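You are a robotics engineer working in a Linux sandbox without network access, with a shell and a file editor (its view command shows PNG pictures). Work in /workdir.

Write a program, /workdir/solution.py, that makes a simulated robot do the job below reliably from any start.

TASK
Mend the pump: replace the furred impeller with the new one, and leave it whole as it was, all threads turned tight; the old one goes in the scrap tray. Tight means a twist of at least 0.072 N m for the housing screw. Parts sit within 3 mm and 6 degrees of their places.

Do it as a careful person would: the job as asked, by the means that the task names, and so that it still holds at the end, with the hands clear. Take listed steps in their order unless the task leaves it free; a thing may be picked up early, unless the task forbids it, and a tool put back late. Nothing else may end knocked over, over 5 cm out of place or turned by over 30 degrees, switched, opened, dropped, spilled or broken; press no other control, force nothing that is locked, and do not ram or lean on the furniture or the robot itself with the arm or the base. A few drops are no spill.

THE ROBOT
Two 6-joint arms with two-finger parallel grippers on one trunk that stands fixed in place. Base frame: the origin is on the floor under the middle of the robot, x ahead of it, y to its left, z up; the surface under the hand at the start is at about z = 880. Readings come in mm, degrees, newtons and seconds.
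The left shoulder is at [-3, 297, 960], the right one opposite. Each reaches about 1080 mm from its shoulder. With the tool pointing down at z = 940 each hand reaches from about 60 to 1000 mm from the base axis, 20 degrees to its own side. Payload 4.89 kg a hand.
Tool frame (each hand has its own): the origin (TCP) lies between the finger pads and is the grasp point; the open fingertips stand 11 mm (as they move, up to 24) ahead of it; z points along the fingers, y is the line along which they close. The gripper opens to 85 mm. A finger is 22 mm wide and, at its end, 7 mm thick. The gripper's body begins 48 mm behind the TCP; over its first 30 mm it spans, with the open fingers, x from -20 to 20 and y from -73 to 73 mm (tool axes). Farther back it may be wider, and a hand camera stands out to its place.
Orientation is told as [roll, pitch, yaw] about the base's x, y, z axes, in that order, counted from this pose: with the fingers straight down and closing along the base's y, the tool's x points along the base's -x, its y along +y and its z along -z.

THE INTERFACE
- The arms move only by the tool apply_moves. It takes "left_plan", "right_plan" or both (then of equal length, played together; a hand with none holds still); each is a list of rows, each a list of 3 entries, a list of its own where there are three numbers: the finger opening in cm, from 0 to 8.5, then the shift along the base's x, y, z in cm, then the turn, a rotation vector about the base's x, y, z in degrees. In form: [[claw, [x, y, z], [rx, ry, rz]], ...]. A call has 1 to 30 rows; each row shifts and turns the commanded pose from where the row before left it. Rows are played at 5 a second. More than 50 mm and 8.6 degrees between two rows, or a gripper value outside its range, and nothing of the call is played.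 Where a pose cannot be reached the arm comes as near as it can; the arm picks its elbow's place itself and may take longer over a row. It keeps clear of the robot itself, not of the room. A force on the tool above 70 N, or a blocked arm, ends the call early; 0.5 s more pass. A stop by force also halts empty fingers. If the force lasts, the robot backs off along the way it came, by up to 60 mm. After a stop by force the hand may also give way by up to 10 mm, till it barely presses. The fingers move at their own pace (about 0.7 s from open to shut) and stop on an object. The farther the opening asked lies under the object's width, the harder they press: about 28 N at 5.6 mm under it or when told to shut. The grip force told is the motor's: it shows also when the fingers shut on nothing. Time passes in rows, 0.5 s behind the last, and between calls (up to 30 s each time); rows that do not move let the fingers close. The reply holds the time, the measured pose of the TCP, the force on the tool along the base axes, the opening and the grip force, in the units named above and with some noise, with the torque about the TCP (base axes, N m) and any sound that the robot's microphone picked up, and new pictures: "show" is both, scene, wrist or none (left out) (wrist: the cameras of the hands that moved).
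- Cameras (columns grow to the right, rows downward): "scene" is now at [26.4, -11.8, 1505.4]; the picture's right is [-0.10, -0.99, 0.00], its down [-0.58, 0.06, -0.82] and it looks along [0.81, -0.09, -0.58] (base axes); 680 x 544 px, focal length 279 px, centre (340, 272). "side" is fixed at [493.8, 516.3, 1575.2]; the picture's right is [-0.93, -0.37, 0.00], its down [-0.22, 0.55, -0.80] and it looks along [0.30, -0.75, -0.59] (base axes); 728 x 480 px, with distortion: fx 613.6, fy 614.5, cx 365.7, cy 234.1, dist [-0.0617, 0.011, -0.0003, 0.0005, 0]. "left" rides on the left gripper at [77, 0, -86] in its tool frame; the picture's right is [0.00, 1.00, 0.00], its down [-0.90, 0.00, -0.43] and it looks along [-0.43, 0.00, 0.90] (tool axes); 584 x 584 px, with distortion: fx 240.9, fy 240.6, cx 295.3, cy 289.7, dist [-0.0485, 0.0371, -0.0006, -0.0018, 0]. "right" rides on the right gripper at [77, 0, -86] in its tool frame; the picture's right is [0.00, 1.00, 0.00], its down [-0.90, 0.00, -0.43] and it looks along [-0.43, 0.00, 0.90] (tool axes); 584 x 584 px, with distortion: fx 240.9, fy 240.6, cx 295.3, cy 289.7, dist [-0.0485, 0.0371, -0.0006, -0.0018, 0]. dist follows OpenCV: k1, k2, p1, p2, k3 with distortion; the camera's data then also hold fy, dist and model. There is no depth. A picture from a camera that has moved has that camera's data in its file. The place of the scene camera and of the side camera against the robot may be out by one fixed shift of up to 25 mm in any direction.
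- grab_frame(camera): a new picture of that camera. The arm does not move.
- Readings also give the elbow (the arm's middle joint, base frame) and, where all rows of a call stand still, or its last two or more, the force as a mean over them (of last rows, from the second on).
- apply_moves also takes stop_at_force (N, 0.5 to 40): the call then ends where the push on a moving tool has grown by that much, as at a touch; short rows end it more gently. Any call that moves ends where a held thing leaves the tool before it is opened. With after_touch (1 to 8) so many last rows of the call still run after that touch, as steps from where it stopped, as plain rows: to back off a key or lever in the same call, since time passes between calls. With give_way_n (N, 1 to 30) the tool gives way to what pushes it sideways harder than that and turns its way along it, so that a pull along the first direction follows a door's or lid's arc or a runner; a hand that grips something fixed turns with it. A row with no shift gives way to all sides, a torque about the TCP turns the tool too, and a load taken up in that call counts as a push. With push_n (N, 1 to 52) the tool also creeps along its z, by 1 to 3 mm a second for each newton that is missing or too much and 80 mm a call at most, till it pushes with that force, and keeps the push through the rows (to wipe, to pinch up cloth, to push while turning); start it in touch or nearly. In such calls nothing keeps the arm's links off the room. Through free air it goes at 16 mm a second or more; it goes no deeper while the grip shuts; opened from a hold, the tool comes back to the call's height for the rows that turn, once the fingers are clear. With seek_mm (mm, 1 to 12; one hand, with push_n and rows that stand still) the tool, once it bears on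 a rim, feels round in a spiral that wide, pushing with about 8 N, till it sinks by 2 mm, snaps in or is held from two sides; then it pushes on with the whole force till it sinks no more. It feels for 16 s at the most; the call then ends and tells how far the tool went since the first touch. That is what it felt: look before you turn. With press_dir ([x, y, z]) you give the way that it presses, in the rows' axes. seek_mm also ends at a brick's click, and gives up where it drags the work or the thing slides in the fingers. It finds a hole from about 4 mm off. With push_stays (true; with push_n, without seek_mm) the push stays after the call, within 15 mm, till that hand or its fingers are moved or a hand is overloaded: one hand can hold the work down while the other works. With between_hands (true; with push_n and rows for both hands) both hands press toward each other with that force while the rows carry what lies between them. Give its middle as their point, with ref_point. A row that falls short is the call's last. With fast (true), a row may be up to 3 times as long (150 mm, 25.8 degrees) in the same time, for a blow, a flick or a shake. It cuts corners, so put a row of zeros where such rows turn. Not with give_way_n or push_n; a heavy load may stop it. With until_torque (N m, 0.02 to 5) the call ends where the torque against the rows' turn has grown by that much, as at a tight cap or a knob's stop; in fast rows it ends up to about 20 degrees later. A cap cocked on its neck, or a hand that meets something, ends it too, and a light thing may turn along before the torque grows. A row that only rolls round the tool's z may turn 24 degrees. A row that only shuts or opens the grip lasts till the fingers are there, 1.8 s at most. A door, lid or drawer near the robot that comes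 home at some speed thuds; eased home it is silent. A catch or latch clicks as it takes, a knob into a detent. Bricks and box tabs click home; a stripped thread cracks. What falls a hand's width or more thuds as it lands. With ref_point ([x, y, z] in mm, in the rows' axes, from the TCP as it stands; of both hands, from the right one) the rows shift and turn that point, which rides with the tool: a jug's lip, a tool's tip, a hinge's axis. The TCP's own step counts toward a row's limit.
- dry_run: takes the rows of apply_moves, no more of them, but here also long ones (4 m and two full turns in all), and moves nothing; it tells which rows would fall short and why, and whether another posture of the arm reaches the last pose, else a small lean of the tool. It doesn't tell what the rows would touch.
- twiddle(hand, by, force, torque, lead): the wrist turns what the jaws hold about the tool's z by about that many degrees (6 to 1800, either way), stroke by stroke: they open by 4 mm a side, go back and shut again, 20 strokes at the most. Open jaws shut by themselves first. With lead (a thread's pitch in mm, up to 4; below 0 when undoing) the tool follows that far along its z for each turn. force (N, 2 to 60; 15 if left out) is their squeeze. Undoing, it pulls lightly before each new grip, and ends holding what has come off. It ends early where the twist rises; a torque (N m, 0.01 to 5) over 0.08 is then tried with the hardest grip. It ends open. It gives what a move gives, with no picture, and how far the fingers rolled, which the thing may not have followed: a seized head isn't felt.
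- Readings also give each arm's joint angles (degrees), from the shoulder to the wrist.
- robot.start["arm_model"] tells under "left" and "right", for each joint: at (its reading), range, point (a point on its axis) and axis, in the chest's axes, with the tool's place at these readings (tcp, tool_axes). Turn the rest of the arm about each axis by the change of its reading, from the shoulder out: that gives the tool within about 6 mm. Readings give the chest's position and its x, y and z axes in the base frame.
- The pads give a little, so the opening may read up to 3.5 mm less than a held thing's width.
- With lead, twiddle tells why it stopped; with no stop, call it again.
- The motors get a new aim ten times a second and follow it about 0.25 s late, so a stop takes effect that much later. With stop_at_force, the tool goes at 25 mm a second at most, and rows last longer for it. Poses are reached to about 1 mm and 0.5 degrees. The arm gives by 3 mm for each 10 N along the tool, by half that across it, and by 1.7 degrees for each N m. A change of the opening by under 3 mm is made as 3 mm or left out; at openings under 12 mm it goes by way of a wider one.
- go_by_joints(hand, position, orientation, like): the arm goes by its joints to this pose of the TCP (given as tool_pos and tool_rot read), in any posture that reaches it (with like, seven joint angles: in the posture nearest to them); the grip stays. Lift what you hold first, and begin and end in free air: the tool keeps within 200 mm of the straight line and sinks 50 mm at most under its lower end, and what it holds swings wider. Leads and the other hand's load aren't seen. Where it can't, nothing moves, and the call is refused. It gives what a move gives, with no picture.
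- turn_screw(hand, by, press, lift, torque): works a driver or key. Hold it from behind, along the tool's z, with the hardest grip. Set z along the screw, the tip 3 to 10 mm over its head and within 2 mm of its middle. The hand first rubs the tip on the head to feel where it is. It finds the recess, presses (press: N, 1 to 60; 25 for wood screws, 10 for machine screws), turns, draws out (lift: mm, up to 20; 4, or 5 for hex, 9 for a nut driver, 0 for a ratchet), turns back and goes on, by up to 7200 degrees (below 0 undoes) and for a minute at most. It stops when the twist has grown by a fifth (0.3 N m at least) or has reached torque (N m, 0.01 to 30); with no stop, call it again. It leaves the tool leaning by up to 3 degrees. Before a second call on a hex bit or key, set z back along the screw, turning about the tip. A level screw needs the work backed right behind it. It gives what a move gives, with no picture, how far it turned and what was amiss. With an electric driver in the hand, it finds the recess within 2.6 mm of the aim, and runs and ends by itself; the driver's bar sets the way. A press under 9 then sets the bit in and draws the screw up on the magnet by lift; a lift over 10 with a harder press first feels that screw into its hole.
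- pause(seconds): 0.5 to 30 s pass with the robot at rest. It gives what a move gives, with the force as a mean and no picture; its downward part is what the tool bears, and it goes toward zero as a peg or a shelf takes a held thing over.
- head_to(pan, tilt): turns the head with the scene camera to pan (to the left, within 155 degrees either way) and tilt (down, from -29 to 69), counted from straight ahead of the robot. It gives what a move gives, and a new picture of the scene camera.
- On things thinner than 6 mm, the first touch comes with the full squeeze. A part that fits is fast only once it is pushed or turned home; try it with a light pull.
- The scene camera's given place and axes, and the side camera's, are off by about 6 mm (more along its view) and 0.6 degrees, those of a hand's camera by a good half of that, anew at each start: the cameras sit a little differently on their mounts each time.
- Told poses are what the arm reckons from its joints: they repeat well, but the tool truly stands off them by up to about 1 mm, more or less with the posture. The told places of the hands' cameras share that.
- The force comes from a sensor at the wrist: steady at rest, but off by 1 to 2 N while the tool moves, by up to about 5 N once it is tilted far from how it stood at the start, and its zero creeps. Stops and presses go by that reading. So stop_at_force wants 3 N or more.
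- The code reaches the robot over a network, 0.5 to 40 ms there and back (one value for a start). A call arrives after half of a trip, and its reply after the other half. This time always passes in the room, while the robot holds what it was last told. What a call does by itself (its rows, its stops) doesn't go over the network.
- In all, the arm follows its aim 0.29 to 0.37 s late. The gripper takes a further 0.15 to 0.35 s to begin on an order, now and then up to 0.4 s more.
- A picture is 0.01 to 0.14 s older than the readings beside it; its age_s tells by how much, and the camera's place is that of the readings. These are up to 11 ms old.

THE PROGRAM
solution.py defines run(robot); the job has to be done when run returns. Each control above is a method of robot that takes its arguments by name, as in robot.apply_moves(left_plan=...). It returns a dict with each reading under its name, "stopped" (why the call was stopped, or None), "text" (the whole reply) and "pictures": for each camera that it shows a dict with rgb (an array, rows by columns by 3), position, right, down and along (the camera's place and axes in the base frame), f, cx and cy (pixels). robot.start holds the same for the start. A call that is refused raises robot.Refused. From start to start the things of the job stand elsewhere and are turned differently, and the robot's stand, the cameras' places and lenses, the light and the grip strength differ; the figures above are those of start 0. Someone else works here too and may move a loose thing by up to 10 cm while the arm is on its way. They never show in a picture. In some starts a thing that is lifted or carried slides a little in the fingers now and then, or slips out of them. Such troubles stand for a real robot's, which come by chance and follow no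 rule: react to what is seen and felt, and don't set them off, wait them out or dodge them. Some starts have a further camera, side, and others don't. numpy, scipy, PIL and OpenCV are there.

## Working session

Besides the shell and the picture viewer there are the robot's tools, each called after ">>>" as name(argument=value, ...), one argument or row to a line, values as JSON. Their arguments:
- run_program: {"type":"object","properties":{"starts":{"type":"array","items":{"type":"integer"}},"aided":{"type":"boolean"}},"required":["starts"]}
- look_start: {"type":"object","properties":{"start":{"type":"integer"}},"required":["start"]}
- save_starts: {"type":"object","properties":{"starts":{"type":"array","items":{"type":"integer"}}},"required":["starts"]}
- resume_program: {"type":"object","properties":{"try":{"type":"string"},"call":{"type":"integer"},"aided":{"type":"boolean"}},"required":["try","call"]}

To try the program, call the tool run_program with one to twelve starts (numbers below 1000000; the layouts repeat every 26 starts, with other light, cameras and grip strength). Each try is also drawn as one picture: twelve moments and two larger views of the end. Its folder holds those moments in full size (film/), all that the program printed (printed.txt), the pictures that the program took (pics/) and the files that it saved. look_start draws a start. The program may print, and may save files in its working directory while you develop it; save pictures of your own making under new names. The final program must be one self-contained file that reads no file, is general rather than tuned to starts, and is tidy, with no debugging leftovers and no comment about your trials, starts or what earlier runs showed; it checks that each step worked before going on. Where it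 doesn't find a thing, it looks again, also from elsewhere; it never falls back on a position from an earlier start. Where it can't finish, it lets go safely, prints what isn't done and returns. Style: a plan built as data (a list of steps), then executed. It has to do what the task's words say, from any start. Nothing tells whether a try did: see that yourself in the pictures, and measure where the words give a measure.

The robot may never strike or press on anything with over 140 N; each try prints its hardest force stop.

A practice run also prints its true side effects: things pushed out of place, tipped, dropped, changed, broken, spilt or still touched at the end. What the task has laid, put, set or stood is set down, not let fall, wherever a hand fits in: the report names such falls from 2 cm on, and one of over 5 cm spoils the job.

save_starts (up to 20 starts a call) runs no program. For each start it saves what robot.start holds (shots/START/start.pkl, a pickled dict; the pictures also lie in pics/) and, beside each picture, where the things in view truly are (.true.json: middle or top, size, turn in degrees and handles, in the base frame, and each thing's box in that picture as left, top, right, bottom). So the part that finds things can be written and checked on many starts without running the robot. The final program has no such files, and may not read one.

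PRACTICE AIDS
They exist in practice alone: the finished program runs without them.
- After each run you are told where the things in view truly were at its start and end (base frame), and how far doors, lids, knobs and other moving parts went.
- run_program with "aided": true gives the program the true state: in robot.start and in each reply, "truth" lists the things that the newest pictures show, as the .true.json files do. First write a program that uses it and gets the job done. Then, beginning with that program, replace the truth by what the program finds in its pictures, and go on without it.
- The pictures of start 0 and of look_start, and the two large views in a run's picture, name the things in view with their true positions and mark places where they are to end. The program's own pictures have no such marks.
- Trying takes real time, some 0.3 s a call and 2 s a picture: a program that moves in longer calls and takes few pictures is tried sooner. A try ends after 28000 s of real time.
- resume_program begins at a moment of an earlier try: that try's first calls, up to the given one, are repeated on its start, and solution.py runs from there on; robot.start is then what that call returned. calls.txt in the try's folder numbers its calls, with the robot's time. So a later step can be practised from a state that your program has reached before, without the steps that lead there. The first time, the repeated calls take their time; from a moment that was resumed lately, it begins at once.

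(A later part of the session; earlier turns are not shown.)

```bash
cd /workdir && cat src/40_motion.py
```

```text
# ---------------------------------------------------------------------------
# The arms
# ---------------------------------------------------------------------------

OPEN, SHUT = 85.0, 0.0
SWIFT, CARRY, SLOW = 45.0, 30.0, 8.0  # mm a row
STILL = (np.zeros(3), np.zeros(3))
LEAST_ELBOW = 13.0
LEAST_WIDTH = 3.5  # of anything that is held
PADS, FINGERTIPS = 12.0, 23.0  # ahead of the TCP, when nearly shut


def pointing(direction, yaw):
    """Tool axes: turned by yaw while pointing down, then swung to the direction."""
    return swing(-Z, direction) @ turn(Z * yaw) @ DOWN


def leaning(yaw, lean):
    """Tool axes that point down and, by lean, toward yaw; the fingers close level."""
    return turn(Z * yaw) @ turn(-Y * lean) @ DOWN


def between_pads(held):
    """A held thing's pose in the tool's frame, with its axis brought midway between the pads."""
    axis, flat = held.R[:, 2], vec(1, 0, 1)
    return Pose(held.p * flat, swing(axis, axis * flat) @ held.R)


def slid(held, across, outward, swivel):
    """A held thing's pose in the tool's frame after it has slid between the pads."""
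    return Pose(vec(across, 0, PADS + outward), turn(Y * swivel)) @ Pose(-Z * PADS) @ held


class Bumped(Trouble):
    """A hand has met something in what was taken for free air."""


class Slid(Trouble):
    """A held thing has moved too far in the fingers to work with."""


class Arm:
    """The arm's joints, to tell beforehand what it reaches."""

    def __init__(self, model, chest):
        self.at = np.array(model["at"], float)
        self.limits = np.array(model["range"], float).T
        self.points = chest(model["point"])
        self.axes = np.array(model["axis"], float) @ chest.R.T
        self.tool = chest @ Pose(model["tcp"], np.array(model["tool_axes"], float).T)

    def solve(self, goal):
        """Joint angles for a pose of the tool, or None."""
        angles = self.at.copy()
        for _ in range(50):
            link, points, axes = Pose(), [], []
            for point, axis, change in zip(self.points, self.axes, angles - self.at):
                points.append(link(point))
                axes.append(link.R @ axis)
                link = link @ Pose().turned(turn(axis * change), point)
            tool = link @ self.tool
            miss = np.r_[goal.p - tool.p, 300 * np.radians(rotvec(goal.R @ tool.R.T))]
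            if norm(miss) < 0.3:
                return angles
            slopes = np.vstack([np.cross(axes, tool.p - points).T, 300 * np.array(axes).T])
            step = np.degrees(slopes.T @ np.linalg.solve(slopes @ slopes.T + 100 * np.eye(6), miss))
            angles += step * min(1.0, 20 / np.abs(step).max())
            angles[6] = wrap(angles[6])
            angles[:6] = np.clip(angles, *self.limits)[:6]
        return None

    def reaches(self, *goals, spare=0.0):
        solutions = map(self.solve, goals)
        return all(angles is not None and angles[3] > LEAST_ELBOW + spare for angles in solutions)

    def bearing(self, point):
        """The direction in which the arm reaches out to a point."""
        return heading(point - self.points[0])

    def drawn_in(self, pose):
        """The pose, shifted toward the shoulder as far as it takes to reach it."""
        inward = -turn(Z * self.bearing(pose.p)) @ X
        for distance in range(0, 400, 5):
            if self.reaches(pose.shifted(distance * inward)):
                return pose.shifted(distance * inward)
        raise Trouble("a place is out of the arm's reach")


def gripper(readings, name):
    """The pose and the opening of a gripper."""
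    axes = Rotation.from_euler("xyz", readings[f"{name}_tool_rot"], degrees=True).as_matrix() @ DOWN
    return Pose(readings[f"{name}_tool_pos"], axes), float(readings[f"{name}_opening"])


class Hand:
    """One gripper: what it is told, what it reads and what its camera sees."""

    def __init__(self, robot, name, readings):
        self.robot, self.name, self.readings = robot, name, readings
        chest = Pose(readings["chest position"], np.array(readings["chest axes"], float).T)
        self.arm = Arm(readings["arm_model"][name], chest)
        self.side = 1 if name == "left" else -1
        self.aim = self.pose
        self.claw = min(OPEN, self.opening)
        self.mount = np.zeros(6)  # how its camera sits off the told place
        self.load = self.held = None  # the thing that it holds, and that thing's pose in the tool's frame

    def read(self, what):
        return np.array(self.readings[f"{self.name}_{what}"], float)

    @property
    def pose(self):
        return gripper(self.readings, self.name)[0]

    @property
    def opening(self):
        return gripper(self.readings, self.name)[1]

    @property
    def force(self):
        return self.read("wrist_force")

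    @property
    def twist(self):
        """The torque against a roll about the tool's z axis."""
        return float(-self.read("wrist_torque") @ self.pose.R[:, 2])

    @property
    def wrist(self):
        return float(self.read("joint angles")[6])

    def yaw_of(self, pose):
        """The pose's yaw, counted so that the wrist gets there without passing its end."""
        bearing = self.arm.bearing(pose.p)
        return bearing + wrap(heading(-(swing(pose.R[:, 2], -Z) @ pose.R)[:, 0]) - bearing)

    def steps_to(self, start, goal, pace):
        """Rows (shift, turn) of a straight way."""
        yaws = self.yaw_of(start), self.yaw_of(goal)
        angle = math.hypot(angle_between(start.R[:, 2], goal.R[:, 2]), yaws[1] - yaws[0])
        count = max(1, math.ceil(norm(goal.p - start.p) / pace), math.ceil(angle / min(8.0, pace / 3)))
        while True:
            axes = [pointing(start.R[:, 2] * (1 - t) + goal.R[:, 2] * t, yaws[0] * (1 - t) + yaws[1] * t)
                    for t in np.linspace(0, 1, count + 1)]
            turns = [rotvec(b @ a.T) for a, b in zip(axes, axes[1:])]
            if max(map(norm, turns)) < 8.5:
                return [((goal.p - start.p) / count, by) for by in turns]
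            count += 1

    def check_load(self, gone=False):
        if self.load and (gone or self.opening < LEAST_WIDTH):
            lost, self.load = self.load, None
            lost.fall(self.pose @ self.held)
            raise Trouble(f"the {lost.name} has slipped out of the {self.name} hand")

    def play(self, steps, **options):
        """Play rows, rounded to tenths so that no error adds up; gives why they were stopped, or None."""
        self.check_load()
        rows = np.diff(np.round(np.cumsum(steps, axis=0), 1), axis=0, prepend=0)
        for first in range(0, len(rows), 30):
            plan = []
            for shift, by in rows[first:first + 30]:
                plan.append([self.claw / 10, (shift / 10).tolist(), by.tolist()])
                self.aim = Pose(self.aim.p + shift, turn(by) @ self.aim.R)
            extra = {key: value for key, value in options.items() if first + 30 >= len(rows) or key != "show"}
            self.readings.update(self.robot.apply_moves(**{f"{self.name}_plan": plan}, **extra))
            if self.readings["stopped"]:
                self.aim = self.pose
                log('   STOP', self.name, self.readings['t'], self.readings['stopped'][:150])  #D
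            self.check_load("left the tool" in str(self.readings["stopped"]))
            if self.readings["stopped"]:
                return self.readings["stopped"]
        return None

    def way(self, goals, pace):
        starts = (self.aim,) + tuple(goals)
        return [step for start, goal in zip(starts, goals) for step in self.steps_to(start, goal, pace)]

    def move(self, *goals, pace=SWIFT, claw=None, rest=0, **options):
        """Go through the poses in free air."""
        self.claw = self.claw if claw is None else claw
        stopped = self.play(self.way(goals, pace) + [STILL] * rest, **options)
        if stopped:
            raise Bumped(f"the {self.name} hand was stopped on its way: {stopped}")
        if norm(self.pose.p - self.aim.p) > 6:
            self.aim = self.pose
            raise Trouble(f"the {self.name} hand fell short of its goal")

    def settle(self, goal, pace=CARRY):
        """Go to a pose and take out what the arm is left off it."""
        self.move(goal, pace=pace, rest=2)
        for _ in range(2):
            if norm(self.pose.p - goal.p) < 0.4 and norm(rotvec(self.pose.R @ goal.R.T)) < 0.15:
                break
            self.aim = self.pose
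            self.move(goal, rest=2)
        self.aim = self.pose

    def nudge(self, shift):
        """Take a short step and come to rest."""
        if self.play([(shift, np.zeros(3)), STILL, STILL]):
            raise Trouble(f"the {self.name} hand was stopped in a short step")

    def feel(self, shift, force=5.0, pace=4.0):
        """Move till the tool meets something; tells whether it did."""
        start = self.aim
        if not self.play(self.way([start.shifted(shift)], pace), stop_at_force=force):
            return False
        self.aim = start.shifted(unit(shift) * ((self.pose.p - start.p) @ unit(shift)))
        return True

    def about(self, point, steps, **options):
        """Play rows that shift and turn a point that is fixed in the tool's frame."""
        goal = self.aim(point) + sum(shift for shift, _ in steps)
        stopped = self.play(steps, ref_point=[float(v) for v in self.aim.R @ point], **options)
        if not stopped:
            self.aim = self.aim.shifted(goal - self.aim(point))
        return stopped

    def take_up(self, thing, pose):
        self.load, self.held = thing, between_pads(self.pose.inverse() @ pose)

    def shut(self):
        self.claw = SHUT
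        self.play([STILL])
        self.play([STILL])
        st(self, 'grip')  #D
        return self.opening

    def grip(self, width):
        """Shut the fingers on something about that wide."""
        if abs(self.shut() - width) > 4.0:
            raise Trouble(f"the {self.name} hand has not got hold")

    def release(self, claw):
        self.load, self.claw = None, claw
        self.play([STILL])
        if self.opening < claw - 6:
            self.play([STILL] * 3)

    def look(self, *goals, pace=SWIFT, claw=None):
        """Go through the poses, come to rest and take a picture."""
        self.move(*goals, pace=pace, claw=claw, rest=2 if goals else 1, show="wrist")
        return self.view()

    def view(self):
        save(self)  #D
        return View(self.readings["pictures"][self.name], self.pose.p, self.mount,
                    [gripper(self.readings, name) for name in ("left", "right")])

    def sight_load(self, view, slip):
        """The load's pose in the tool's frame as the hand's own camera shows it, and how well that fits."""
        pads, guess = Pose(Z * PADS), slid(self.held, *slip)
        start = view.pose.inverse() @ self.pose

        def held(x):
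            return pads.nudged(x) @ pads.inverse() @ guess

        shape = self.load.shape_in_hand(view, self.pose @ guess)
        x, (share,) = fit([(view, shape, lambda x: start @ held(x))], self.load.slide, self.load.reaches)
        return between_pads(held(x)), share - 0.01 * slip[1]

    def follow_load(self, view):
        """Take note if a picture shows that the load has slid in the fingers."""
        load = self.load
        for slips in load.slips:
            seen, share = max((self.sight_load(view, slip) for slip in slips), key=lambda found: found[1])
            jump = np.linalg.norm(seen(load.outline) - self.held(load.outline), axis=1).max()
            log('      in hand', load.name, 'jump', jump, seen(Z * load.height) - self.held(Z * load.height), seen.p - self.held.p, (self.held.inverse() @ seen).yaw, 'pad', seen(Z * 61)[0], share)  #D
            if share > load.seen_in_grip:
                self.held = seen if jump > load.least_slide else self.held
                return
        raise Slid(f"the {load.name} has moved in the fingers")


def backed(pose, distance):
    return pose.shifted(-distance * pose.R[:, 2])


def sighting(target, distance, axes, pixel_down=-0.15):
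    """The tool's pose from which its camera sees the target a little over the picture's middle."""
    way = axes @ CAMERA.R @ unit(vec(0, pixel_down, 1))
    return Pose(target - distance * way - axes @ CAMERA.p, axes)
```

```bash
cd /workdir && cat src/50_bench.py
```

```text
# ---------------------------------------------------------------------------
# The bench: where things are, and ways between them
# ---------------------------------------------------------------------------

HEADROOM = 14.0
MARGINS = (8.0, 4.0, 0.0)  # round the hand: the widest that can be had is kept
FENCE = 150.0  # the hands keep before this line behind the pump, unless a thing has fallen there
# Looks for a thing: how far round its last place to search, from how far, at what yaw, and how far aside.
SEARCHES = ((110, 230, 45, 0), (110, 230, -45, 0), (260, 400, 0, 0), (110, 230, 0, 0), (260, 400, 50, 0),
            (260, 400, -50, 0), (260, 400, 0, 250), (260, 400, 0, -250))


def fits_in(tool, width, claw, obstacles, margin):
    """Whether a hand at that pose keeps clear of the obstacles as it shuts from claw to width."""
    points = tool.inverse()(obstacles)
    near_camera = np.linalg.norm(points - CAMERA.p, axis=-1) < 26 + margin
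    return not (in_gripper(points, claw, margin) | in_gripper(points, width, margin) | near_camera).any()


def rough_mount(views):
    """How a hand's camera is shifted on its mount, from where it sees the open fingers."""
    best = (0.0, np.zeros(6))
    for shift in product(range(-8, 9, 4), range(-8, 9, 4), (-5, 5)):
        start = vec(*shift, 0, 0, 0)
        x, shares = fit([(view, fingers_shape, lambda x: CAMERA.nudged(start + x).inverse()) for view in views],
                        vec(5, 5, 5, 0, 0, 0), (12, 9, 7, 5, 3, 2))
        best = max(best, (np.mean(shares), start + x), key=lambda found: found[0])
    return best[1]


class Bench:
    """The main hand does the work; the helper passes the screwdriver and holds it meanwhile."""

    def __init__(self, robot):
        self.robot = robot
        self.readings = dict(robot.start)
        self.left, self.right = (Hand(robot, name, self.readings) for name in ("left", "right"))
        self.main, self.helper = self.right, self.left
        self.board = self.pump = None
        self.overview = []  # pictures of the whole board
        self.headroom = HEADROOM
        self.housing = Housing()
        self.strainer = SmallPart("strainer", strainer_shape, STRAINER, 45, 27)
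        self.old = Impeller("furred impeller", ANY, (0.0, 0.495))
        self.new = Impeller("new impeller", LIGHT, (0.485, 0.72))
        self.tray = Tray()
        self.driver = Driver()

    def other(self, hand):
        return self.left if hand is self.right else self.right

    def standing(self):
        things = (self.housing, self.strainer, self.old, self.new, self.tray, self.driver)
        return [thing for thing in things if thing.pose and thing not in (self.left.load, self.right.load)]

    def obstacles(self, but):
        """Points on the motor, on the things that stand about, and on the fence."""
        motor = [rectangle(*FLANGE_HALF, z, gap=6.0)[:, :3] for z in (0, -15, -30, -45)] + [np.array(PINS)]
        behind = max(FENCE, self.board.inverse()(but.hull())[:, 0].max() + 40)
        fence = [line((behind + z / 4, -300, z), (behind + z / 4, 300, z), X, gap=15.0)[:, :3] for z in range(0, 200, 20)]
        points = [self.pump(np.vstack(motor)), self.board(np.vstack(fence))]
        points += [thing.hull() for thing in self.standing()
                   if thing is not but and (but is self.driver or norm((thing.pose.p - self.pump.p)[:2]) > 10)]
        return np.vstack(points)

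    def clear_height(self, hand):
        """The height of the TCP at which the hand passes over everything, even with a part hanging by its top."""
        tops = [thing.hull()[:, 2].max() for thing in self.standing()]
        top = max(tops + [self.board.p[2] + PLATE_TOP + SHAFT_TOP])
        return top + self.headroom + FINGERTIPS + (hand.load.height if isinstance(hand.load, Part) else 0)

    def way_over(self, hand, goal):
        """Poses that lead the hand up, across and down to a goal."""
        height = self.clear_height(hand)
        return [hand.arm.drawn_in(pose.shifted(Z * (height - pose.p[2])))
                for pose in (hand.aim, goal) if pose.p[2] < height - 1] + [goal]

    def park(self, hand):
        place = Pose((610, 370 * hand.side, 1170), DOWN)
        if norm(hand.aim.p - place.p) > 3:
            hand.move(*self.way_over(hand, place) if self.board else [place], pace=CARRY if hand.load else SWIFT)

    def look_at(self, hand, target, distance, yaw):
        """A picture from above; yaw counts from the direction in which the arm reaches out."""
        lean = 30 if target[2] > self.pump.p[2] + INLET_TOP else 0
        pose = sighting(target, distance, leaning(hand.arm.bearing(target) + yaw, lean))
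        pose.p[2] = max(pose.p[2], self.clear_height(hand))
        return hand.look(*self.way_over(hand, hand.arm.drawn_in(pose)), claw=None if hand.load else OPEN)

    def find_board(self):
        """Find the board roughly with the head's camera, and choose the main hand."""
        self.park(self.left)
        self.park(self.right)
        for pan, tilt in ((0, 40), (30, 40), (-30, 40), (0, 55), (0, 28)):
            view = View(self.robot.head_to(pan=pan, tilt=tilt)["pictures"]["scene"])
            ahead = view.pose.R[:, 2]
            middle = view.pose.p + ahead * (TABLE_TOP + BOARD_THICK - view.pose.p[2]) / ahead[2]
            guess = scan(view, board_shape, Pose(middle), yaws(4, 44), 400, 10.0)[0]
            board, share = fit_pose([view], board_shape, guess, vec(20, 20, 20, 1, 1, 5))
            log('board', board.p, board.yaw, share)  #D
            if share > 0.6:
                self.board = upright((*board.p[:2], middle[2]), board.yaw)
                self.housing.pose = self.pump = self.board.shifted(Z * PLATE_TOP)
                self.main, self.helper = (self.right, self.left) if board.p[1] < 5 else (self.left, self.right)
                return
        raise Trouble("the pump's board is not in sight")

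    def calibrate(self, hand):
        """Find how the hand's camera sits, from its own fingers, the board and the housing."""
        self.park(self.other(hand))
        hand.mount = np.zeros(6)
        views = [self.look_at(hand, self.board(Z * 60), 340, 0)]
        guess = scan(views[0], board_shape, self.board, yaws(1.5, 7), 80, 4.0)[0]
        views += [self.look_at(hand, guess(Z * 60), 260, yaw * hand.side) for yaw in (-60, 60)]
        rough, terms = rough_mount(views), []
        guess = guess.shifted(views[0].told.R @ rough[:3])
        for view in views:
            def board_seen(x, view=view):
                return view.told.nudged(rough + x[:6]).inverse() @ guess.nudged(x[6:12])
            terms += [(view, board_shape, board_seen),
                      (view, housing_shape, lambda x, seen=board_seen: seen(x) @ Pose(Z * PLATE_TOP).nudged(x[12:])),
                      (view, fingers_shape, lambda x: CAMERA.nudged(rough + x[:6]).inverse())]
        x, shares = fit(terms, [4, 4, 4, 0.4, 0.4, 0.4, 10, 10, 10, 0.1, 0.1, 5, 2, 2, 0, 0, 0, 2],
                        (16, 12, 9, 7, 5, 4, 3, 2, 1.5, 1.5))
        log('calib', hand.name, guess.p - self.board.p, rough, x, np.array(shares))  #D
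        board = guess.nudged(x[6:12])
        self.board = upright(board.p, board.yaw)
        if np.reshape(shares, (3, 3)).mean(axis=0).min() < SEEN:
            raise Trouble(f"the {hand.name} camera does not see the pump on its board")
        hand.mount = rough + x[:6]
        self.housing.pose = self.pump = self.board @ Pose(Z * PLATE_TOP).nudged(x[12:])
        self.overview = views
        for view in views:
            view.pose = view.told.nudged(hand.mount)

    def note_places(self):
        """Find the loose things in the pictures of the whole board; a closer look follows before each is used."""
        self.strainer.pose = self.old.pose = self.pump
        for thing, side in ((self.new, -1), (self.driver, -1), (self.tray, 1)):
            place = self.board(vec(-10, 150 * side, 0))
            pose, share = max((thing.detect(view, place, 130) for view in self.overview), key=lambda found: found[1])
            thing.pose = pose if share >= SEEN else Pose(place, thing.lying)
            log('noted', thing.name, pose.p - self.board.p, pose.yaw, share)  #D

    def locate(self, thing, hand):
        """Find a thing, first where it was and then farther afield; gives a picture with it near the middle."""
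        for span, distance, yaw, aside in SEARCHES:
            for _ in range(2):
                place, target = thing.pose.p, thing.pose(thing.middle)
                if span > 200:
                    place = target = self.board(vec(-50, target[1] - self.board.p[1] + aside, -BOARD_THICK / 2))
                view = self.look_at(hand, target, distance, yaw * -hand.side)
                pose, share = thing.fit([view], thing.pose, thing.spread)
                if share < 0.65:
                    pose, share = thing.detect(view, place, span)
                if share < SEEN and isinstance(thing, Part):
                    pose, share = thing.detect(view, self.pump.p, 50)
                if share < SEEN:
                    break
                thing.pose = pose
                if distance < 300 and norm(pose(thing.middle) - target) < 30:
                    return view
                span, distance = SEARCHES[0][:2]
        raise Trouble(f"the {thing.name} is not to be found")

    def confirm(self, thing, views):
        """Fix a thing's pose from pictures taken from different sides."""
        spread = np.where(thing.spread > 0, 6.0, 0)
        pose, share = thing.fit(views, thing.pose, spread)
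        if share < 0.8 * SEEN:
            pose, _ = fit_pose(views, thing.boldest, thing.pose, 3 * spread, (24, 18, 14, 10, 8, 6, 4, 3))
            pose, share = thing.fit(views, pose, spread)
        if share < 0.8 * SEEN:
            raise Trouble(f"the {thing.name} is no longer where it was seen")
        floors = self.board.p[2] + vec(-BOARD_THICK, 0, PLATE_TOP)
        floor = floors[np.argmin(np.abs(floors - pose.p[2]))]
        if pose.tilt < 3 and abs(floor - pose.p[2]) < 2:
            pose, _ = thing.fit(views, upright((*pose.p[:2], floor), pose.yaw), LEVEL)
        thing.pose = pose

    def free_place(self, part):
        """A bare spot for a part on the table before the board."""
        hand, front = self.main, BOARD_MIDDLE[0] - BOARD_HALF[0]
        half = np.array(FLANGE_HALF if part is self.housing else (part.radius + 8,) * 2) + 5
        wanted = vec(front - half[0] - 10, 0 if part is self.housing else 130, -BOARD_THICK)
        grid = np.stack(np.broadcast_arrays(np.arange(front - 200, front, 2.0)[:, None],
                                            np.arange(-270, 270, 2.0)[None, :], -BOARD_THICK), -1)
        target = self.board(wanted)
        for yaw in (0, 30, -30):
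            view = self.look_at(hand, target, 380, self.board.yaw - hand.arm.bearing(target) + yaw)
            pixels = view.pixels(self.board(grid))
            picture = np.log(np.maximum(view.colours(pixels), 0) + 20)
            rough = cv2.morphologyEx(picture, cv2.MORPH_GRADIENT, np.ones((3, 3))).max(axis=2) > 0.16
            off = picture - np.median(picture[-40:].reshape(-1, 3), axis=0)
            bare = ~rough & (np.abs(off.mean(axis=2)) < 0.6) & (np.ptp(off, axis=2) < 0.2) & view.inside(pixels)
            room = cv2.erode(bare.astype(np.uint8), np.ones(np.ceil(half).astype(int)), borderValue=0) > 0
            cv2.imwrite(f'free{_n[0]}.png', np.vstack([view.colours(pixels)[..., ::-1], np.dstack([bare * 255, room * 255, rough * 255])]))  #D
            spots = grid[room]
            if len(spots):
                spot = spots[np.argmin(np.linalg.norm(spots - wanted, axis=1))]
                log('place', part.name, spot)  #D
                return upright(self.board(spot), self.pump.yaw)
        raise Trouble(f"there is no free place for the {part.name}")
```

```bash
cd /workdir && cat src/60_screws.py
```

```text
# ---------------------------------------------------------------------------
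# The screwdriver and the screws
# ---------------------------------------------------------------------------

# Where along the driver it is gripped. From behind, the handle's end rests on the gripper's palm.
ON_COLLAR, ON_GRIP, FROM_BEHIND = 86.0, 42.0, 49.3
WIDTHS = {ON_COLLAR: 27.0, ON_GRIP: 31.5, FROM_BEHIND: 29.0}
ROUND_HANDLE = 46.0  # the opening that passes round the handle
LEFT_ROLL = -60.0  # of the left hand's grip against the right one's, when the driver passes between them
OVER_SCREW, FREE_SCREW, TIGHT_SCREW = 21.0, 12.0, 6.8  # heights of the tip over the motor's face
ROUND_BOWL = ((0, 72, 0), (50, 62, 8), (74, 20, 12))  # the tip's way from one side to the back: x, y, lean
STROKE, PRESS, LIFT = 280.0, 3.3, 6.3
THREAD_STROKES, MOST_STROKES = 9, 24  # a stroke takes a screw three quarters round
TIGHT = 0.14  # N m


def driver_grip(driver, along, like, depth=6.0):
    """The tool's pose on the driver, near the axes like: from behind, or across it with the camera toward the tip."""
    if along == FROM_BEHIND:
        return Pose(driver(Z * along), swing(like[:, 2], driver.R[:, 2]) @ like)
    return backed(Pose(driver(Z * along), swing(like[:, 0], driver.R[:, 2]) @ like), depth)


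def across(direction, like):
    """Tool axes with x along the direction, and z as near to like as that leaves it."""
    y = unit(np.cross(like, direction))
    return np.array([direction, y, np.cross(direction, y)]).T


class Screwing(Bench):
    def __init__(self, robot):
        super().__init__(robot)
        self.along = None  # where the driver is gripped now
        self.grip_in_doubt = False
        self.driver_home = None
        self.screw = self.recess = None  # the screw in work, and the height of the recess in its head
        self.strokes_to_go = dict.fromkeys((1, -1), THREAD_STROKES)  # till the screw on each side is out

    @property
    def holder(self):
        return next((hand for hand in (self.left, self.right) if hand.load is self.driver), None)

    def nearer_hand(self, point):
        return self.right if point[1] < 60 else self.left

    def grip_for_pick(self, hand):
        """Where along it and at what pose the hand can grip the loose driver; None if it cannot."""
        driver, along = self.driver.pose, ON_GRIP if hand is self.main else ON_COLLAR
        obstacles, axis = self.obstacles(self.driver), driver.R[:, 2]
        best = across(axis, -Z if axis[2] > -0.7 else turn(Z * hand.arm.bearing(driver.p)) @ X)
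        for margin, roll in product(MARGINS, sorted(range(-60, 61, 15), key=abs)):
            tool = driver_grip(driver, along, turn(axis * roll) @ best, 12.5)
            if tool.R[2, 2] < 0.15 and fits_in(tool, WIDTHS[along], ROUND_HANDLE, obstacles, margin) \
                    and hand.arm.reaches(tool, tool.shifted(Z * 20), backed(tool, 30)):
                return along, tool
        return None

    def pick_driver(self):
        hand = self.nearer_hand(self.driver.pose(self.driver.middle))
        self.park(self.other(hand))
        far = self.locate(self.driver, hand)
        if not self.grip_for_pick(hand):
            self.park(hand)
            hand = self.other(hand)
        if not self.grip_for_pick(hand):
            raise Trouble("no hand can get at the screwdriver")
        along, tool = self.grip_for_pick(hand)
        near = hand.look(*self.way_over(hand, hand.arm.drawn_in(backed(tool, 80))), claw=ROUND_HANDLE)
        self.confirm(self.driver, [far, near])
        tr(self.readings, 'screwdriver')  #D
        self.driver_home = self.driver_home or self.driver.pose
        tool = driver_grip(self.driver.pose, along, tool.R, 12.5)
        hand.settle(backed(tool, 40))
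        if hand.feel(tool.p - hand.aim.p, 8) and norm(hand.pose.p - tool.p) > 6:
            raise Trouble("the fingers met something on their way to the screwdriver")
        hand.grip(WIDTHS[along])
        hand.take_up(self.driver, self.driver.pose)
        self.along = along
        hand.move(hand.aim.shifted(Z * 20), pace=SLOW)
        rise = self.pump.p[2] + INLET_TOP + 40 - min(hand.aim(hand.held(end))[2] for end in (0 * TIP, TIP))
        hand.move(hand.arm.drawn_in(hand.aim.shifted(Z * rise)), pace=CARRY)

    def carry_driver(self, goal):
        """Take the held driver to a pose of the hand, over the pump if that is in the way."""
        hand = self.holder
        poses, over = (hand.aim, goal), []
        sides = [(pose.p - self.pump.p)[1] for pose in poses]
        if max(sides) > -55 and min(sides) < 55:
            for pose in poses:
                rise = self.pump.p[2] + INLET_TOP + 40 - min(pose(hand.held(end))[2] for end in (0 * TIP, TIP))
                over += [hand.arm.drawn_in(pose.shifted(Z * rise))] if rise > 2 else []
        hand.move(*over, goal, pace=CARRY)

    def measure_driver(self):
        """See how the driver sits in the hand: held across, with both hands' cameras."""
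        hand = self.holder
        if self.along == FROM_BEHIND:
            return hand.follow_load(hand.look())
        views = [hand.look(), self.other(hand).look()]
        best, most = None, 0.6 * SEEN
        for slip in sorted(product(range(-16, 17, 8), [0], range(-25, 26, 5)), key=norm):
            pose, share = fit_pose(views, driver_shape, hand.pose @ slid(hand.held, *slip), vec(4, 4, 4, 3, 3, 0),
                                   self.driver.reaches)
            if share > most + 0.05:
                best, most = pose, share
            if most > SEEN - norm(slip) / 150:
                break
        if not best:
            raise Trouble("the screwdriver is not to be made out in the hand")
        before = hand.held  #D
        hand.held = hand.pose.inverse() @ best
        log('held', hand.name, hand.held.p, hand.held(TIP), 'moved', hand.held(TIP) - before(TIP), most)  #D

    def show_driver(self, along):
        """Hold the driver out to the other hand, low over the board; gives that hand's pose to grip it there."""
        giver, taker, side = self.holder, self.other(self.holder), self.helper.side
        if FROM_BEHIND in (along, self.along):
            axes = {self.helper: pointing(unit(vec(0, -side, -1)), -90 * side),
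                    self.main: pointing(unit(vec(0, side, -1)), 0)}
            place = self.pump.p + vec(-20, 135 * side, 78)
        else:
            axes = {hand: turn(X * -60 * hand.side) @ DOWN for hand in (giver, taker)}
            place = self.pump.p + vec(-20, 135 * side, 130)
        if self.along == FROM_BEHIND:
            self.round_bowl(side)
        giving = Pose(place - axes[giver] @ giver.held(Z * ON_COLLAR), axes[giver])
        if angle_between(giver.aim.R[:, 2], giving.R[:, 2]) > 10 or norm(giver.aim.p - giving.p) > 30:
            self.park(taker)
        self.carry_driver(giving)
        waiting = backed(driver_grip(giving @ giver.held, along, axes[taker]), 105 if along == FROM_BEHIND else 75)
        if along == FROM_BEHIND:
            waiting = waiting.turned(turn(waiting.R[:, 1] * -30), place)
        taker.move(backed(waiting, 75), waiting, claw=54, rest=1)
        self.measure_driver()
        return driver_grip(giver.pose @ giver.held, along, axes[taker])

    def grip_flats(self, hand, closing):
        """Set the palm on the handle's end and grip its two flats; where the opening is too wide, try other rolls.
        Unrolled, the fingers would close along the heading closing in the driver's frame."""
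        giver = self.holder
        if not hand.feel(hand.aim.R[:, 2] * 11, 3.5, 2.0):
            raise Trouble("the palm has not met the screwdriver")
        start, driver = hand.aim, giver.pose @ giver.held
        for miss in (0, 30, -30, 60, -60, 90):
            if miss:
                hand.release(54)
                roll = wrap(90 + miss - closing, 180) - wrap(90 - closing, 180)
                hand.move(start.turned(turn(driver.R[:, 2] * roll), driver.p), rest=1)
            if abs(hand.shut() - WIDTHS[FROM_BEHIND]) < 2.2:
                giver.held = giver.held.nudged(vec(0, 0, 0, 0, 0, miss))
                return
        raise Trouble(f"the {hand.name} hand has not got hold")

    def hand_over(self, along, roll=0.0):
        """The other hand takes the driver. A hand behind it rolls, so that it grips the handle's two flats
        and so that the driver comes back to the board the same way up."""
        giver, taker = self.holder, self.other(self.holder)
        goal = self.show_driver(along)
        driver = giver.pose @ giver.held
        closing = heading(driver.R.T @ goal.R[:, 1])
        if along == FROM_BEHIND:
            goal = backed(goal.turned(turn(driver.R[:, 2] * wrap(90 - closing, 180)), driver.p), 5)
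        elif self.along == FROM_BEHIND:
            giver.move(giver.aim.turned(turn(driver.R[:, 2] * wrap(closing - roll, 180)), driver.p), rest=1)
        log('closing', closing)  #D
        taker.settle(backed(goal, 60))
        if taker.feel(goal.p - taker.aim.p, 8, SLOW):
            raise Trouble("the hand met something on its way to the screwdriver")
        if along == FROM_BEHIND:
            self.grip_flats(taker, closing)
        else:
            taker.grip(WIDTHS[along])
        driver, retreat = giver.pose @ giver.held, 105 if self.along == FROM_BEHIND else 75
        giver.release(54)
        taker.take_up(self.driver, driver)
        log('taken', taker.held.p, taker.held(TIP))  #D
        if along == FROM_BEHIND:
            taker.held.p[2] = -FROM_BEHIND
        self.along, self.grip_in_doubt = along, False
        giver.move(backed(giver.aim, retreat), pace=15)
        giver.move(backed(giver.aim, 70))

    def ready_driver(self):
        """Get the driver into the main hand, from behind."""
        if not self.holder:
            self.pick_driver()
        if self.holder is self.main and (self.along != FROM_BEHIND or self.grip_in_doubt):
            self.hand_over(ON_COLLAR)
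        if self.holder is self.helper:
            self.hand_over(FROM_BEHIND)
        self.park(self.helper)

    def driver_is_home(self):
        return not self.holder and all(norm((self.driver.pose(end) - self.driver_home(end))[:2]) < 25
                                       for end in (0 * TIP, TIP))

    def stow_driver(self):
        """Free the main hand: the driver waits in the left hand, low over the table, or goes back to its place."""
        if self.holder and self.along == FROM_BEHIND:
            self.hand_over(ON_COLLAR)
        if self.holder is self.helper is self.left:
            self.carry_driver(Pose(self.board(vec(-10, 500, 90)), pointing(-Z, -90)))
        else:
            self.return_driver()
            self.park(self.helper)

    def return_driver(self):
        if self.driver_is_home():
            return
        if not self.holder:
            self.pick_driver()
        if self.along == FROM_BEHIND:
            self.hand_over(ON_COLLAR, LEFT_ROLL if self.helper is self.left else 0.0)
        if self.holder is self.left:
            self.hand_over(ON_GRIP if self.along == ON_COLLAR else ON_COLLAR)
        hand, home = self.right, self.driver_home
        self.park(self.left)
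        roll = heading(home.R.T @ -Z) - heading(hand.held.R[2])
        down = home.nudged(vec(0, 0, 0, 0, 0, roll)) @ hand.held.inverse()
        log('roll', roll)  #D
        self.carry_driver(hand.arm.drawn_in(down.shifted(vec(0, -20, 90))))
        hand.move(down.shifted(Z * 20), pace=15)
        if not hand.feel(-Z * 32, 4, 2.5):
            raise Trouble("the screwdriver has not met the board")
        self.driver.pose = home
        hand.release(ROUND_HANDLE)
        hand.move(backed(hand.aim, 45), pace=SLOW)
        self.locate(self.driver, hand)
        if not self.driver_is_home():
            raise Trouble("the screwdriver has not stayed in its place")

    def driver_at(self, point, least_lean=0.0):
        """The main hand's pose that has the tip at a point of the pump's frame, as upright as the arm reaches."""
        hand, tip = self.main, self.pump(point)
        for lean in np.arange(least_lean, least_lean + 14, 0.25):
            axes = pointing(leaning(hand.arm.bearing(tip), lean)[:, 2], 0)
            pose = Pose(tip - axes @ hand.held(TIP), axes)
            if hand.arm.reaches(pose):
                return pose
        raise Trouble("the screw is out of reach")

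    def round_bowl(self, side):
        """Bring the driver to that side of the pump, going round the back, away from the table's edge."""
        if self.tip()[1] * side < 0:
            way = [(x, -y * side, lean) for x, y, lean in ROUND_BOWL]
            way += [(x, y * side, lean) for x, y, lean in ROUND_BOWL[::-1]]
            self.main.move(*(self.driver_at(vec(x, y, OVER_SCREW + 10), lean) for x, y, lean in way), pace=20)

    def tip(self):
        """The driver's tip in the pump's frame."""
        return self.pump.inverse()(self.main.pose(self.main.held(TIP)))

    def at_tip(self, steps, **options):
        return self.main.about(self.main.held(TIP), steps, **options)

    def tip_to(self, height):
        """Rows that take the aim for the tip to that height."""
        rise = self.pump.p[2] + height - self.main.aim(self.main.held(TIP))[2]
        return [(Z * rise / 2, np.zeros(3))] * 2 + [STILL]

    def rolls(self, angle, most=23.5):
        """Rows that roll the driver. Round a tip that is off the tool's axis they must be shorter."""
        most = min(most, math.degrees(1.8 / max(1.0, norm(self.main.held(TIP)[:2]))))
        count = math.ceil(abs(angle) / max(most, 8.0))
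        return [(np.zeros(3), self.main.aim.R[:, 2] * angle / max(1, count))] * count

    def centre_tip(self, rows):
        """Play the rows, see how the driver sits and where the pump has shifted, and centre the tip over the screw."""
        hand = self.main
        self.at_tip(rows + [STILL] * 2, show="wrist")
        view = hand.view()
        hand.follow_load(view)
        pump, share = fit_pose([view], housing_shape, self.pump, vec(1, 1, 0, 0, 0, 0.5))
        log('      pump', pump.p - self.pump.p, pump.yaw, share, 'tip', self.main.held(TIP))  #D
        if share > SEEN:
            self.housing.pose = self.pump = pump
        if abs(hand.held(Z * (FROM_BEHIND + PADS))[0]) > 6.5:
            raise Slid("the screwdriver has slid too far in the grip")
        for _ in range(3):
            miss = self.pump.R @ (self.screw - self.tip()) * FLAT
            if norm(miss) < 0.6:
                break
            self.at_tip([(miss, np.zeros(3))] + [STILL] * 2)

    def press_tip(self):
        """Press the tip into the screw, feeling for it first if its height is not known."""
        if not self.recess:
            if not self.main.feel(-Z * (self.tip()[2] - 3), 3.5, pace=2.0) or self.tip()[2] < FLANGE_THICK + 1:
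                raise Trouble("the screwdriver's tip has not met the screw")
            log('contact', self.tip())  #D
            self.recess = self.tip()[2] - 1.2
        self.at_tip(self.tip_to(self.recess - PRESS))

    def straighten(self):
        """Turn a driver that has slid askew back between the pads, by moving the hand while the screw holds the tip."""
        hand = self.main
        self.press_tip()
        off = hand.held(TIP)[0]
        slack = hand.aim.R[:, 0] * math.copysign(2.0, off)
        hand.play([((hand.aim.R[:, 0] * off + slack) / 3, np.zeros(3))] * 3 + [STILL, (-slack, np.zeros(3))])
        st(hand, 'straightened')  #D
        hand.held = slid(hand.held, 0, 0, -math.degrees(off / (hand.held(TIP)[2] - PADS)))

    def wind_back(self, way):
        """Lift the tip, roll back to where a stroke begins, and stand the driver straight over the screw."""
        hand = self.main
        lift = self.tip_to(self.recess + LIFT) if self.recess else self.tip_to(OVER_SCREW)
        self.centre_tip(lift + self.rolls(hand.side * hand.wrist - way * STROKE / 2))
        for _ in range(3):
            if abs(hand.held(TIP)[0]) < 3.5:
                return
            self.straighten()
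            self.centre_tip(self.tip_to(self.recess + LIFT))
        raise Trouble("the screwdriver does not sit straight in the hand")

    def stroke(self, rows, **options):
        """Press the tip into the screw and roll; tells whether a torque has ended the stroke.
        The recess's height is forgotten if the tip is not in it."""
        hand = self.main
        zero = hand.force[2]
        self.press_tip()
        stopped = self.at_tip(rows, **options)
        log('  stroke', self.readings['t'], self.tip() - self.screw, hand.force, hand.twist, hand.opening)  #D
        off = self.tip() - self.screw
        seated = norm(off[:2]) < 3 and off[2] > FLANGE_THICK and (stopped or hand.force[2] - zero > 2.5)
        self.recess = self.tip()[2] if seated else None
        return bool(stopped)

    @contextmanager
    def at_screw(self, side):
        """Bring the driver over the screw on that side, and lift it off afterwards."""
        hand = self.main
        self.ready_driver()
        self.screw, self.recess = SCREWS[0] * side, None
        self.round_bowl(side)
        beside = vec(0, ROUND_BOWL[0][1] * side, OVER_SCREW + 10)
        try:
            hand.move(self.driver_at(beside), self.driver_at(self.screw + Z * OVER_SCREW), pace=20)
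            self.centre_tip([])
            yield
        finally:
            if hand.load:
                clear = [(self.pump.R @ vec(-5, 6 * side, 0), np.zeros(3))] * 2
                self.at_tip(self.tip_to(OVER_SCREW) + clear + self.rolls(hand.yaw_of(hand.aim)) + [STILL])
                hand.aim = hand.pose
                hand.move(self.driver_at(beside), pace=20)
            tr(self.robot.grab_frame(camera='scene'), 'housing screw')  #D

    def undo(self, side):
        """Turn a screw out of its thread; it stays standing in the housing's flange."""
        with self.at_screw(side):
            for _ in range(MOST_STROKES):
                self.wind_back(-1)
                if not self.stroke(self.rolls(-STROKE), until_torque=0.3) and self.recess:
                    self.strokes_to_go[side] -= 1
                    if self.strokes_to_go[side] <= 0 and self.recess > FREE_SCREW - 1.5:
                        return
            raise Trouble("the screw does not come up")

    def is_tight(self, zero):
        """Turn on in small steps and feel whether the screw resists enough."""
        self.press_tip()
        for _ in range(10):
            self.at_tip(self.rolls(4) + [STILL] * 3)
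            log('   twist', self.main.twist - zero, self.tip(), self.main.force, self.main.opening)  #D
            if self.main.twist - zero > TIGHT:
                return True
        return False

    def tighten(self, side):
        with self.at_screw(side):
            for _ in range(MOST_STROKES):
                self.wind_back(1)
                zero = self.main.twist
                far = self.recess and self.recess > TIGHT_SCREW + 1.5
                stopped = self.stroke(self.rolls(STROKE, 23.5 if far else 10), until_torque=0.07)
                if stopped and self.recess and self.is_tight(zero):
                    if self.tip()[2] > TIGHT_SCREW + 2:
                        raise Trouble("the screw jams before it is home")
                    return
            raise Trouble("the screw does not come tight")
```

```bash
cd /workdir && cat src/70_job.py src/80_run.py
```

```text
# ---------------------------------------------------------------------------
# The parts, and the job as a whole
# ---------------------------------------------------------------------------

ATTEMPTS = 5
OVER_PINS, ROUND_RING = 13.5, 3.5  # heights of the housing over its seat


class StillScrewed(Trouble):
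    """The housing does not come off."""


class Job(Screwing):
    def can_work(self, tool, part, obstacles, margin):
        """Whether the hand fits in at that pose, and the arm reaches it and can lift the part free."""
        return fits_in(tool, part.width, part.claw, obstacles, margin) \
            and self.main.arm.reaches(tool, tool.shifted(Z * (part.depth + 8)), spare=margin / 4)

    def setting(self, part, held, goal, margins=MARGINS):
        """The goal, turned by the part's fold so that the hand can set it there as it holds it; or None."""
        obstacles, bearing = self.obstacles(part), self.main.arm.bearing(goal.p)
        goals = [goal.nudged(vec(0, 0, 0, 0, 0, angle)) for angle in np.arange(0, 360, part.fold)]
        offsets = [abs(self.main.yaw_of(each @ held.inverse()) - bearing) for each in goals]
        for margin, (offset, each) in product(margins, sorted(zip(offsets, goals), key=lambda pair: pair[0])):
            if offset < 130 and self.can_work(each @ held.inverse(), part, obstacles, margin):
                return each
        return None

    def choose_grip(self, part, goal):
        """The part's pose in the tool's frame for a grip that works both where it stands and at the goal."""
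        obstacles, bearing = self.obstacles(part), self.main.arm.bearing(part.pose.p)
        options = sorted(product(range(0, 31, 5), range(-120, 121, 20)), key=lambda both: both[0] + abs(both[1]) / 8)
        for margin, (lean, yaw) in product(MARGINS, options):
            axes = swing(Z, part.pose.R[:, 2]) @ leaning(bearing + yaw, lean)
            tool = backed(Pose(part.pose(Z * (part.tips + 11 * math.sin(math.radians(lean)))), axes), FINGERTIPS)
            held = tool.inverse() @ part.pose
            if self.can_work(tool, part, obstacles, margin) and self.setting(part, held, goal, [margin]):
                log('grip for', part.name, lean, yaw, margin)  #D
                return held
        raise Trouble(f"the hand cannot get at the {part.name}")

    def take(self, part, goal):
        """Grip a part and lift it free."""
        hand = self.main
        if hand.load is part:
            return
        far = self.locate(part, hand)
        held = self.choose_grip(part, goal)
        over = hand.arm.drawn_in((part.pose @ held.inverse()).shifted(part.pose.R[:, 2] * 40))
        self.confirm(part, [far, hand.look(*self.way_over(hand, over), claw=part.claw)])
        tr(self.readings, part.name)  #D
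        down = -part.pose.R[:, 2] * (part.height - part.tips + 6)
        hand.settle((part.pose @ held.inverse()).shifted(-down), pace=15)
        goal_height = hand.aim.p[2] + down[2]
        if hand.feel(down, 6) and hand.pose.p[2] > goal_height + 4:
            raise Trouble(f"the fingers met something on their way to the {part.name}")
        hand.grip(part.width)
        hand.take_up(part, part.pose)
        start = hand.aim
        if all(hand.feel(start.p + Z * (part.depth + 8) - hand.aim.p, force, 3.0) for force in (4.5, 6.0)):
            hand.move(start, pace=SLOW)
            hand.release(part.claw)
            raise (StillScrewed if part is self.housing else Trouble)(f"the {part.name} does not come free")

    def is_raised(self, part):
        return part.pose.p[2] > self.board.p[2] + 10

    def ease_on(self, seat):
        """Lower the housing over the motor's pins and ring in short steps; where it catches, try a little aside."""
        hand = self.main
        if hand.feel(Z * (seat.p[2] + OVER_PINS - hand.aim.p[2]), 4, 2.5):
            raise Trouble("the housing does not go over the strainer")
        hand.settle(seat.shifted(Z * OVER_PINS), pace=SLOW)
        free = hand.force[2]
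        f0, t0 = hand.force, hand.read('wrist_torque')  #D
        for k in range(20):
            goal = seat.p + turn(Z * 137.5 * k) @ X * 0.4 * math.sqrt(k)
            hand.nudge((goal - hand.pose.p) * FLAT)
            for _ in range(20):
                hand.nudge((goal - hand.pose.p) * FLAT / 2 - 0.7 * Z)
                log('      ease', k, hand.pose.p - seat.p, hand.force - f0, hand.read('wrist_torque') - t0)  #D
                if hand.force[2] - free > 1.6:
                    break
                if hand.pose.p[2] < seat.p[2] + ROUND_RING:
                    return
            hand.nudge(1.5 * Z)
        raise Trouble("the housing does not go down on its seat")

    def hover(self, goal):
        """Carry the held part over its goal, and see how it now sits in the fingers; gives the picture."""
        hand, part = self.main, self.main.load
        goal = self.setting(part, hand.held, goal)
        if not goal:
            raise Trouble(f"the {part.name} cannot be set down as it is held")
        view = hand.look(*self.way_over(hand, (goal @ hand.held.inverse()).shifted(Z * (part.depth + 8))), pace=20)
        hand.follow_load(view)
        tr(self.readings, part.name); log('      reckoned', (hand.pose @ hand.held).p)  #D
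        return view

    def put(self, goal, seat=False):
        """Lower the hovering part till it stands, and let go. On a seat it is felt in if need be."""
        hand, part = self.main, self.main.load
        goal = goal.nudged(vec(0, 0, 0, 0, 0, part.fold * round(((hand.pose @ hand.held).yaw - goal.yaw) / part.fold)))

        def left_to_go():
            return (hand.pose @ hand.held).p[2] - goal.p[2]

        down = goal @ hand.held.inverse()
        hand.settle(down.shifted(Z * (part.depth + 5)), pace=SLOW)
        on_pins = seat and part is self.housing
        if on_pins:
            self.ease_on(down)
        met = hand.feel(-Z * (left_to_go() + 7), 4, 2.5)
        st(hand, 'put'); log('      left', (hand.pose @ hand.held).p - goal.p)  #D
        for _ in range(2):
            if seat and not on_pins and left_to_go() > 2.5:
                hand.play([STILL] * 2, push_n=9, seek_mm=4, press_dir=[0, 0, -1])
                hand.aim = hand.pose
                hand.move(Pose((hand.pose @ hand.held).p, goal.R) @ hand.held.inverse(), pace=SLOW)
                st(hand, 'seek'); extra(self.readings); log('      left', (hand.pose @ hand.held).p - goal.p)  #D
        if not met or seat and left_to_go() > 8:
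            raise Trouble(f"the {part.name} does not go down to its place")
        part.pose = hand.pose @ hand.held if seat else goal
        hand.release(part.claw)
        hand.move(hand.aim.shifted(Z * (part.height - part.tips + 10)), pace=SLOW)

    def set_aside(self, part):
        self.stow_driver()
        if self.main.load is part or self.is_raised(part):
            place = self.free_place(part)
            self.take(part, place)
            self.hover(place)
            self.put(place)
        self.locate(part, self.main)
        if self.is_raised(part):
            raise Trouble(f"the {part.name} does not stand on the table")

    def tray_floor(self):
        return self.tray.pose.shifted(Z * TRAY_FLOOR)

    def scrap_old(self):
        self.stow_driver()
        self.locate(self.tray, self.main)
        self.take(self.old, self.tray_floor())
        pose, share = self.tray.fit([self.hover(self.tray_floor())], self.tray.pose, LEVEL)
        if share < 0.7 * SEEN or norm(pose.p - self.tray.pose.p) > 8:
            raise Trouble("the scrap tray is no longer where it was seen")
        self.put(self.tray_floor())
        self.check_scrap()

    def check_scrap(self):
        view = self.locate(self.old, self.main)
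        self.tray.pose, share = self.tray.fit([view], self.tray.pose, LEVEL)
        if share < 0.7 * SEEN:
            self.locate(self.tray, self.main)
        x, y, z = np.abs(self.tray.pose.inverse()(self.old.pose.p))
        if x > TRAY_HALF[0] - 20 or y > TRAY_HALF[1] - 20 or z > 12:
            raise Trouble("the furred impeller does not lie in the scrap tray")

    def inspect(self, plate):
        """Two pictures of the pump. Where the motor's face shows, its pose is taken from them."""
        hand = self.main
        views = [self.look_at(hand, self.pump(Z * 20), 160, yaw) for yaw in (-55, 55)]
        if plate:
            pump, share = fit_pose(views, plate, self.pump, vec(3, 3, 0, 0, 0, 2))
            log('plate', pump.p, pump.yaw, share); tr(self.readings, 'motor')  #D
            if share < 0.7 * SEEN:
                raise Trouble("the motor's face is not to be made out")
            self.pump = pump
        return views

    def mount(self, part):
        """Set a part on the motor and check that it sits."""
        self.stow_driver()
        if part is self.new and self.main.load is not part and norm(part.pose.p - self.pump.p) > 40:
            self.inspect(bare_plate_shape)
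        self.take(part, self.pump)
        self.hover(self.pump)
        self.put(self.pump, seat=True)
        views = self.inspect(None if part is self.housing else plate_shape)
        pose, share = part.fit(views, part.pose, vec(3, 3, 3, 3, 3, 3))
        off = self.pump.inverse() @ pose
        log('SEAT', part.name, off.p, off.yaw, off.tilt, share); tr(self.readings, part.name)  #D
        if share < 0.8 * SEEN or norm(off.p[:2]) > 2.5 or off.p[2] > 2.8 or off.tilt > 3 or abs(wrap(off.yaw, part.fold)) > 5:
            raise Trouble(f"the {part.name} does not sit right")
        part.pose = pose
        if part is self.housing:
            self.pump = upright((*pose.p[:2], self.pump.p[2]), pose.yaw)

    def clear_hands(self):
        self.park(self.left)
        self.park(self.right)

    def recover(self):
        """Bring both hands into free air, with what they safely hold."""
        self.grip_in_doubt = True
        for hand in (self.left, self.right):
            hand.aim = hand.pose
            if isinstance(hand.load, Part):
                rise = min(hand.load.depth + 8, self.clear_height(hand) - hand.aim.p[2])
                hand.move(hand.arm.drawn_in(hand.aim.shifted(Z * max(rise, 0))), pace=5)
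            elif not hand.load and hand.claw < OPEN:
                if hand.opening > 3:
                    hand.release(min(OPEN, max(hand.claw, hand.opening + 20)))
                hand.move(hand.arm.drawn_in(backed(hand.aim, 75)), pace=SLOW)
                hand.release(OPEN)

    def set_down(self):
        """Stand the held part on the table, to be gripped anew or to be left there."""
        if isinstance(self.main.load, Part):
            hand, part = self.main, self.main.load
            place = self.free_place(part)
            place = self.setting(part, hand.held, place) or place
            hand.move(*self.way_over(hand, (place @ hand.held.inverse()).shifted(Z * (part.depth + 8))), pace=20)
            self.put(place)

    def give_up(self):
        """Let go of everything safely."""
        attempt(self.robot, self.set_down)
        if self.holder and not self.other(self.holder).load:
            attempt(self.robot, self.return_driver)
        attempt(self.robot, self.clear_hands)

    def undoing(self):
        return [
            ("undo the first screw", lambda: self.undo(self.helper.side)),
            ("undo the second screw", lambda: self.undo(self.main.side)),
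        ]

    def plan(self):
        return [
            ("find the pump", self.find_board),
            ("calibrate the helper's camera", lambda: self.calibrate(self.helper)),
            ("calibrate the main hand's camera", lambda: self.calibrate(self.main)),
            ("note the places", self.note_places),
            *self.undoing(),
            ("take off the housing", lambda: self.set_aside(self.housing)),
            ("take off the strainer", lambda: self.set_aside(self.strainer)),
            ("put the furred impeller in the scrap tray", self.scrap_old),
            ("fit the new impeller", lambda: self.mount(self.new)),
            ("fit the strainer", lambda: self.mount(self.strainer)),
            ("fit the housing", lambda: self.mount(self.housing)),
            ("tighten the first screw", lambda: self.tighten(self.helper.side)),
            ("tighten the second screw", lambda: self.tighten(self.main.side)),
            ("put the screwdriver back", self.return_driver),
            ("clear the hands", self.clear_hands),
        ]


def attempt(robot, action):
    """Run an action; gives what went wrong, or None."""
    try:
        action()
    except (Trouble, robot.Refused) as trouble:
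        return trouble
    return None


def execute(robot, job, index=0):
    plan = job.plan()[index:]
    failures = Counter()
    while plan:
        name, action = plan[0]
        log('STEP', name, 't', job.readings['t']); dump(job, f'step{len(job.plan()) - len(plan)}')  #D
        trouble = attempt(robot, action)
        if not trouble:
            plan, job.headroom = plan[1:], HEADROOM
            continue
        print(f"Trying to {name}: {trouble}.")
        log('TROUBLE', trouble, 't', job.readings['t']); tr(robot.grab_frame(camera='scene'), '')  #D
        failures[name] += 1
        job.headroom += 60 * isinstance(trouble, Bumped)
        attempt(robot, job.recover)
        if failures[name] >= ATTEMPTS:
            job.give_up()
            print("Not done: " + "; ".join(name for name, _ in plan) + ".")
            return
        if failures[name] >= 2 or isinstance(trouble, Slid):
            attempt(robot, job.set_down)
        if isinstance(trouble, StillScrewed):
            plan = job.undoing() + plan
    print("Done: the pump has its new impeller and both screws are tight.")


def run(robot):
    execute(robot, Job(robot))
```

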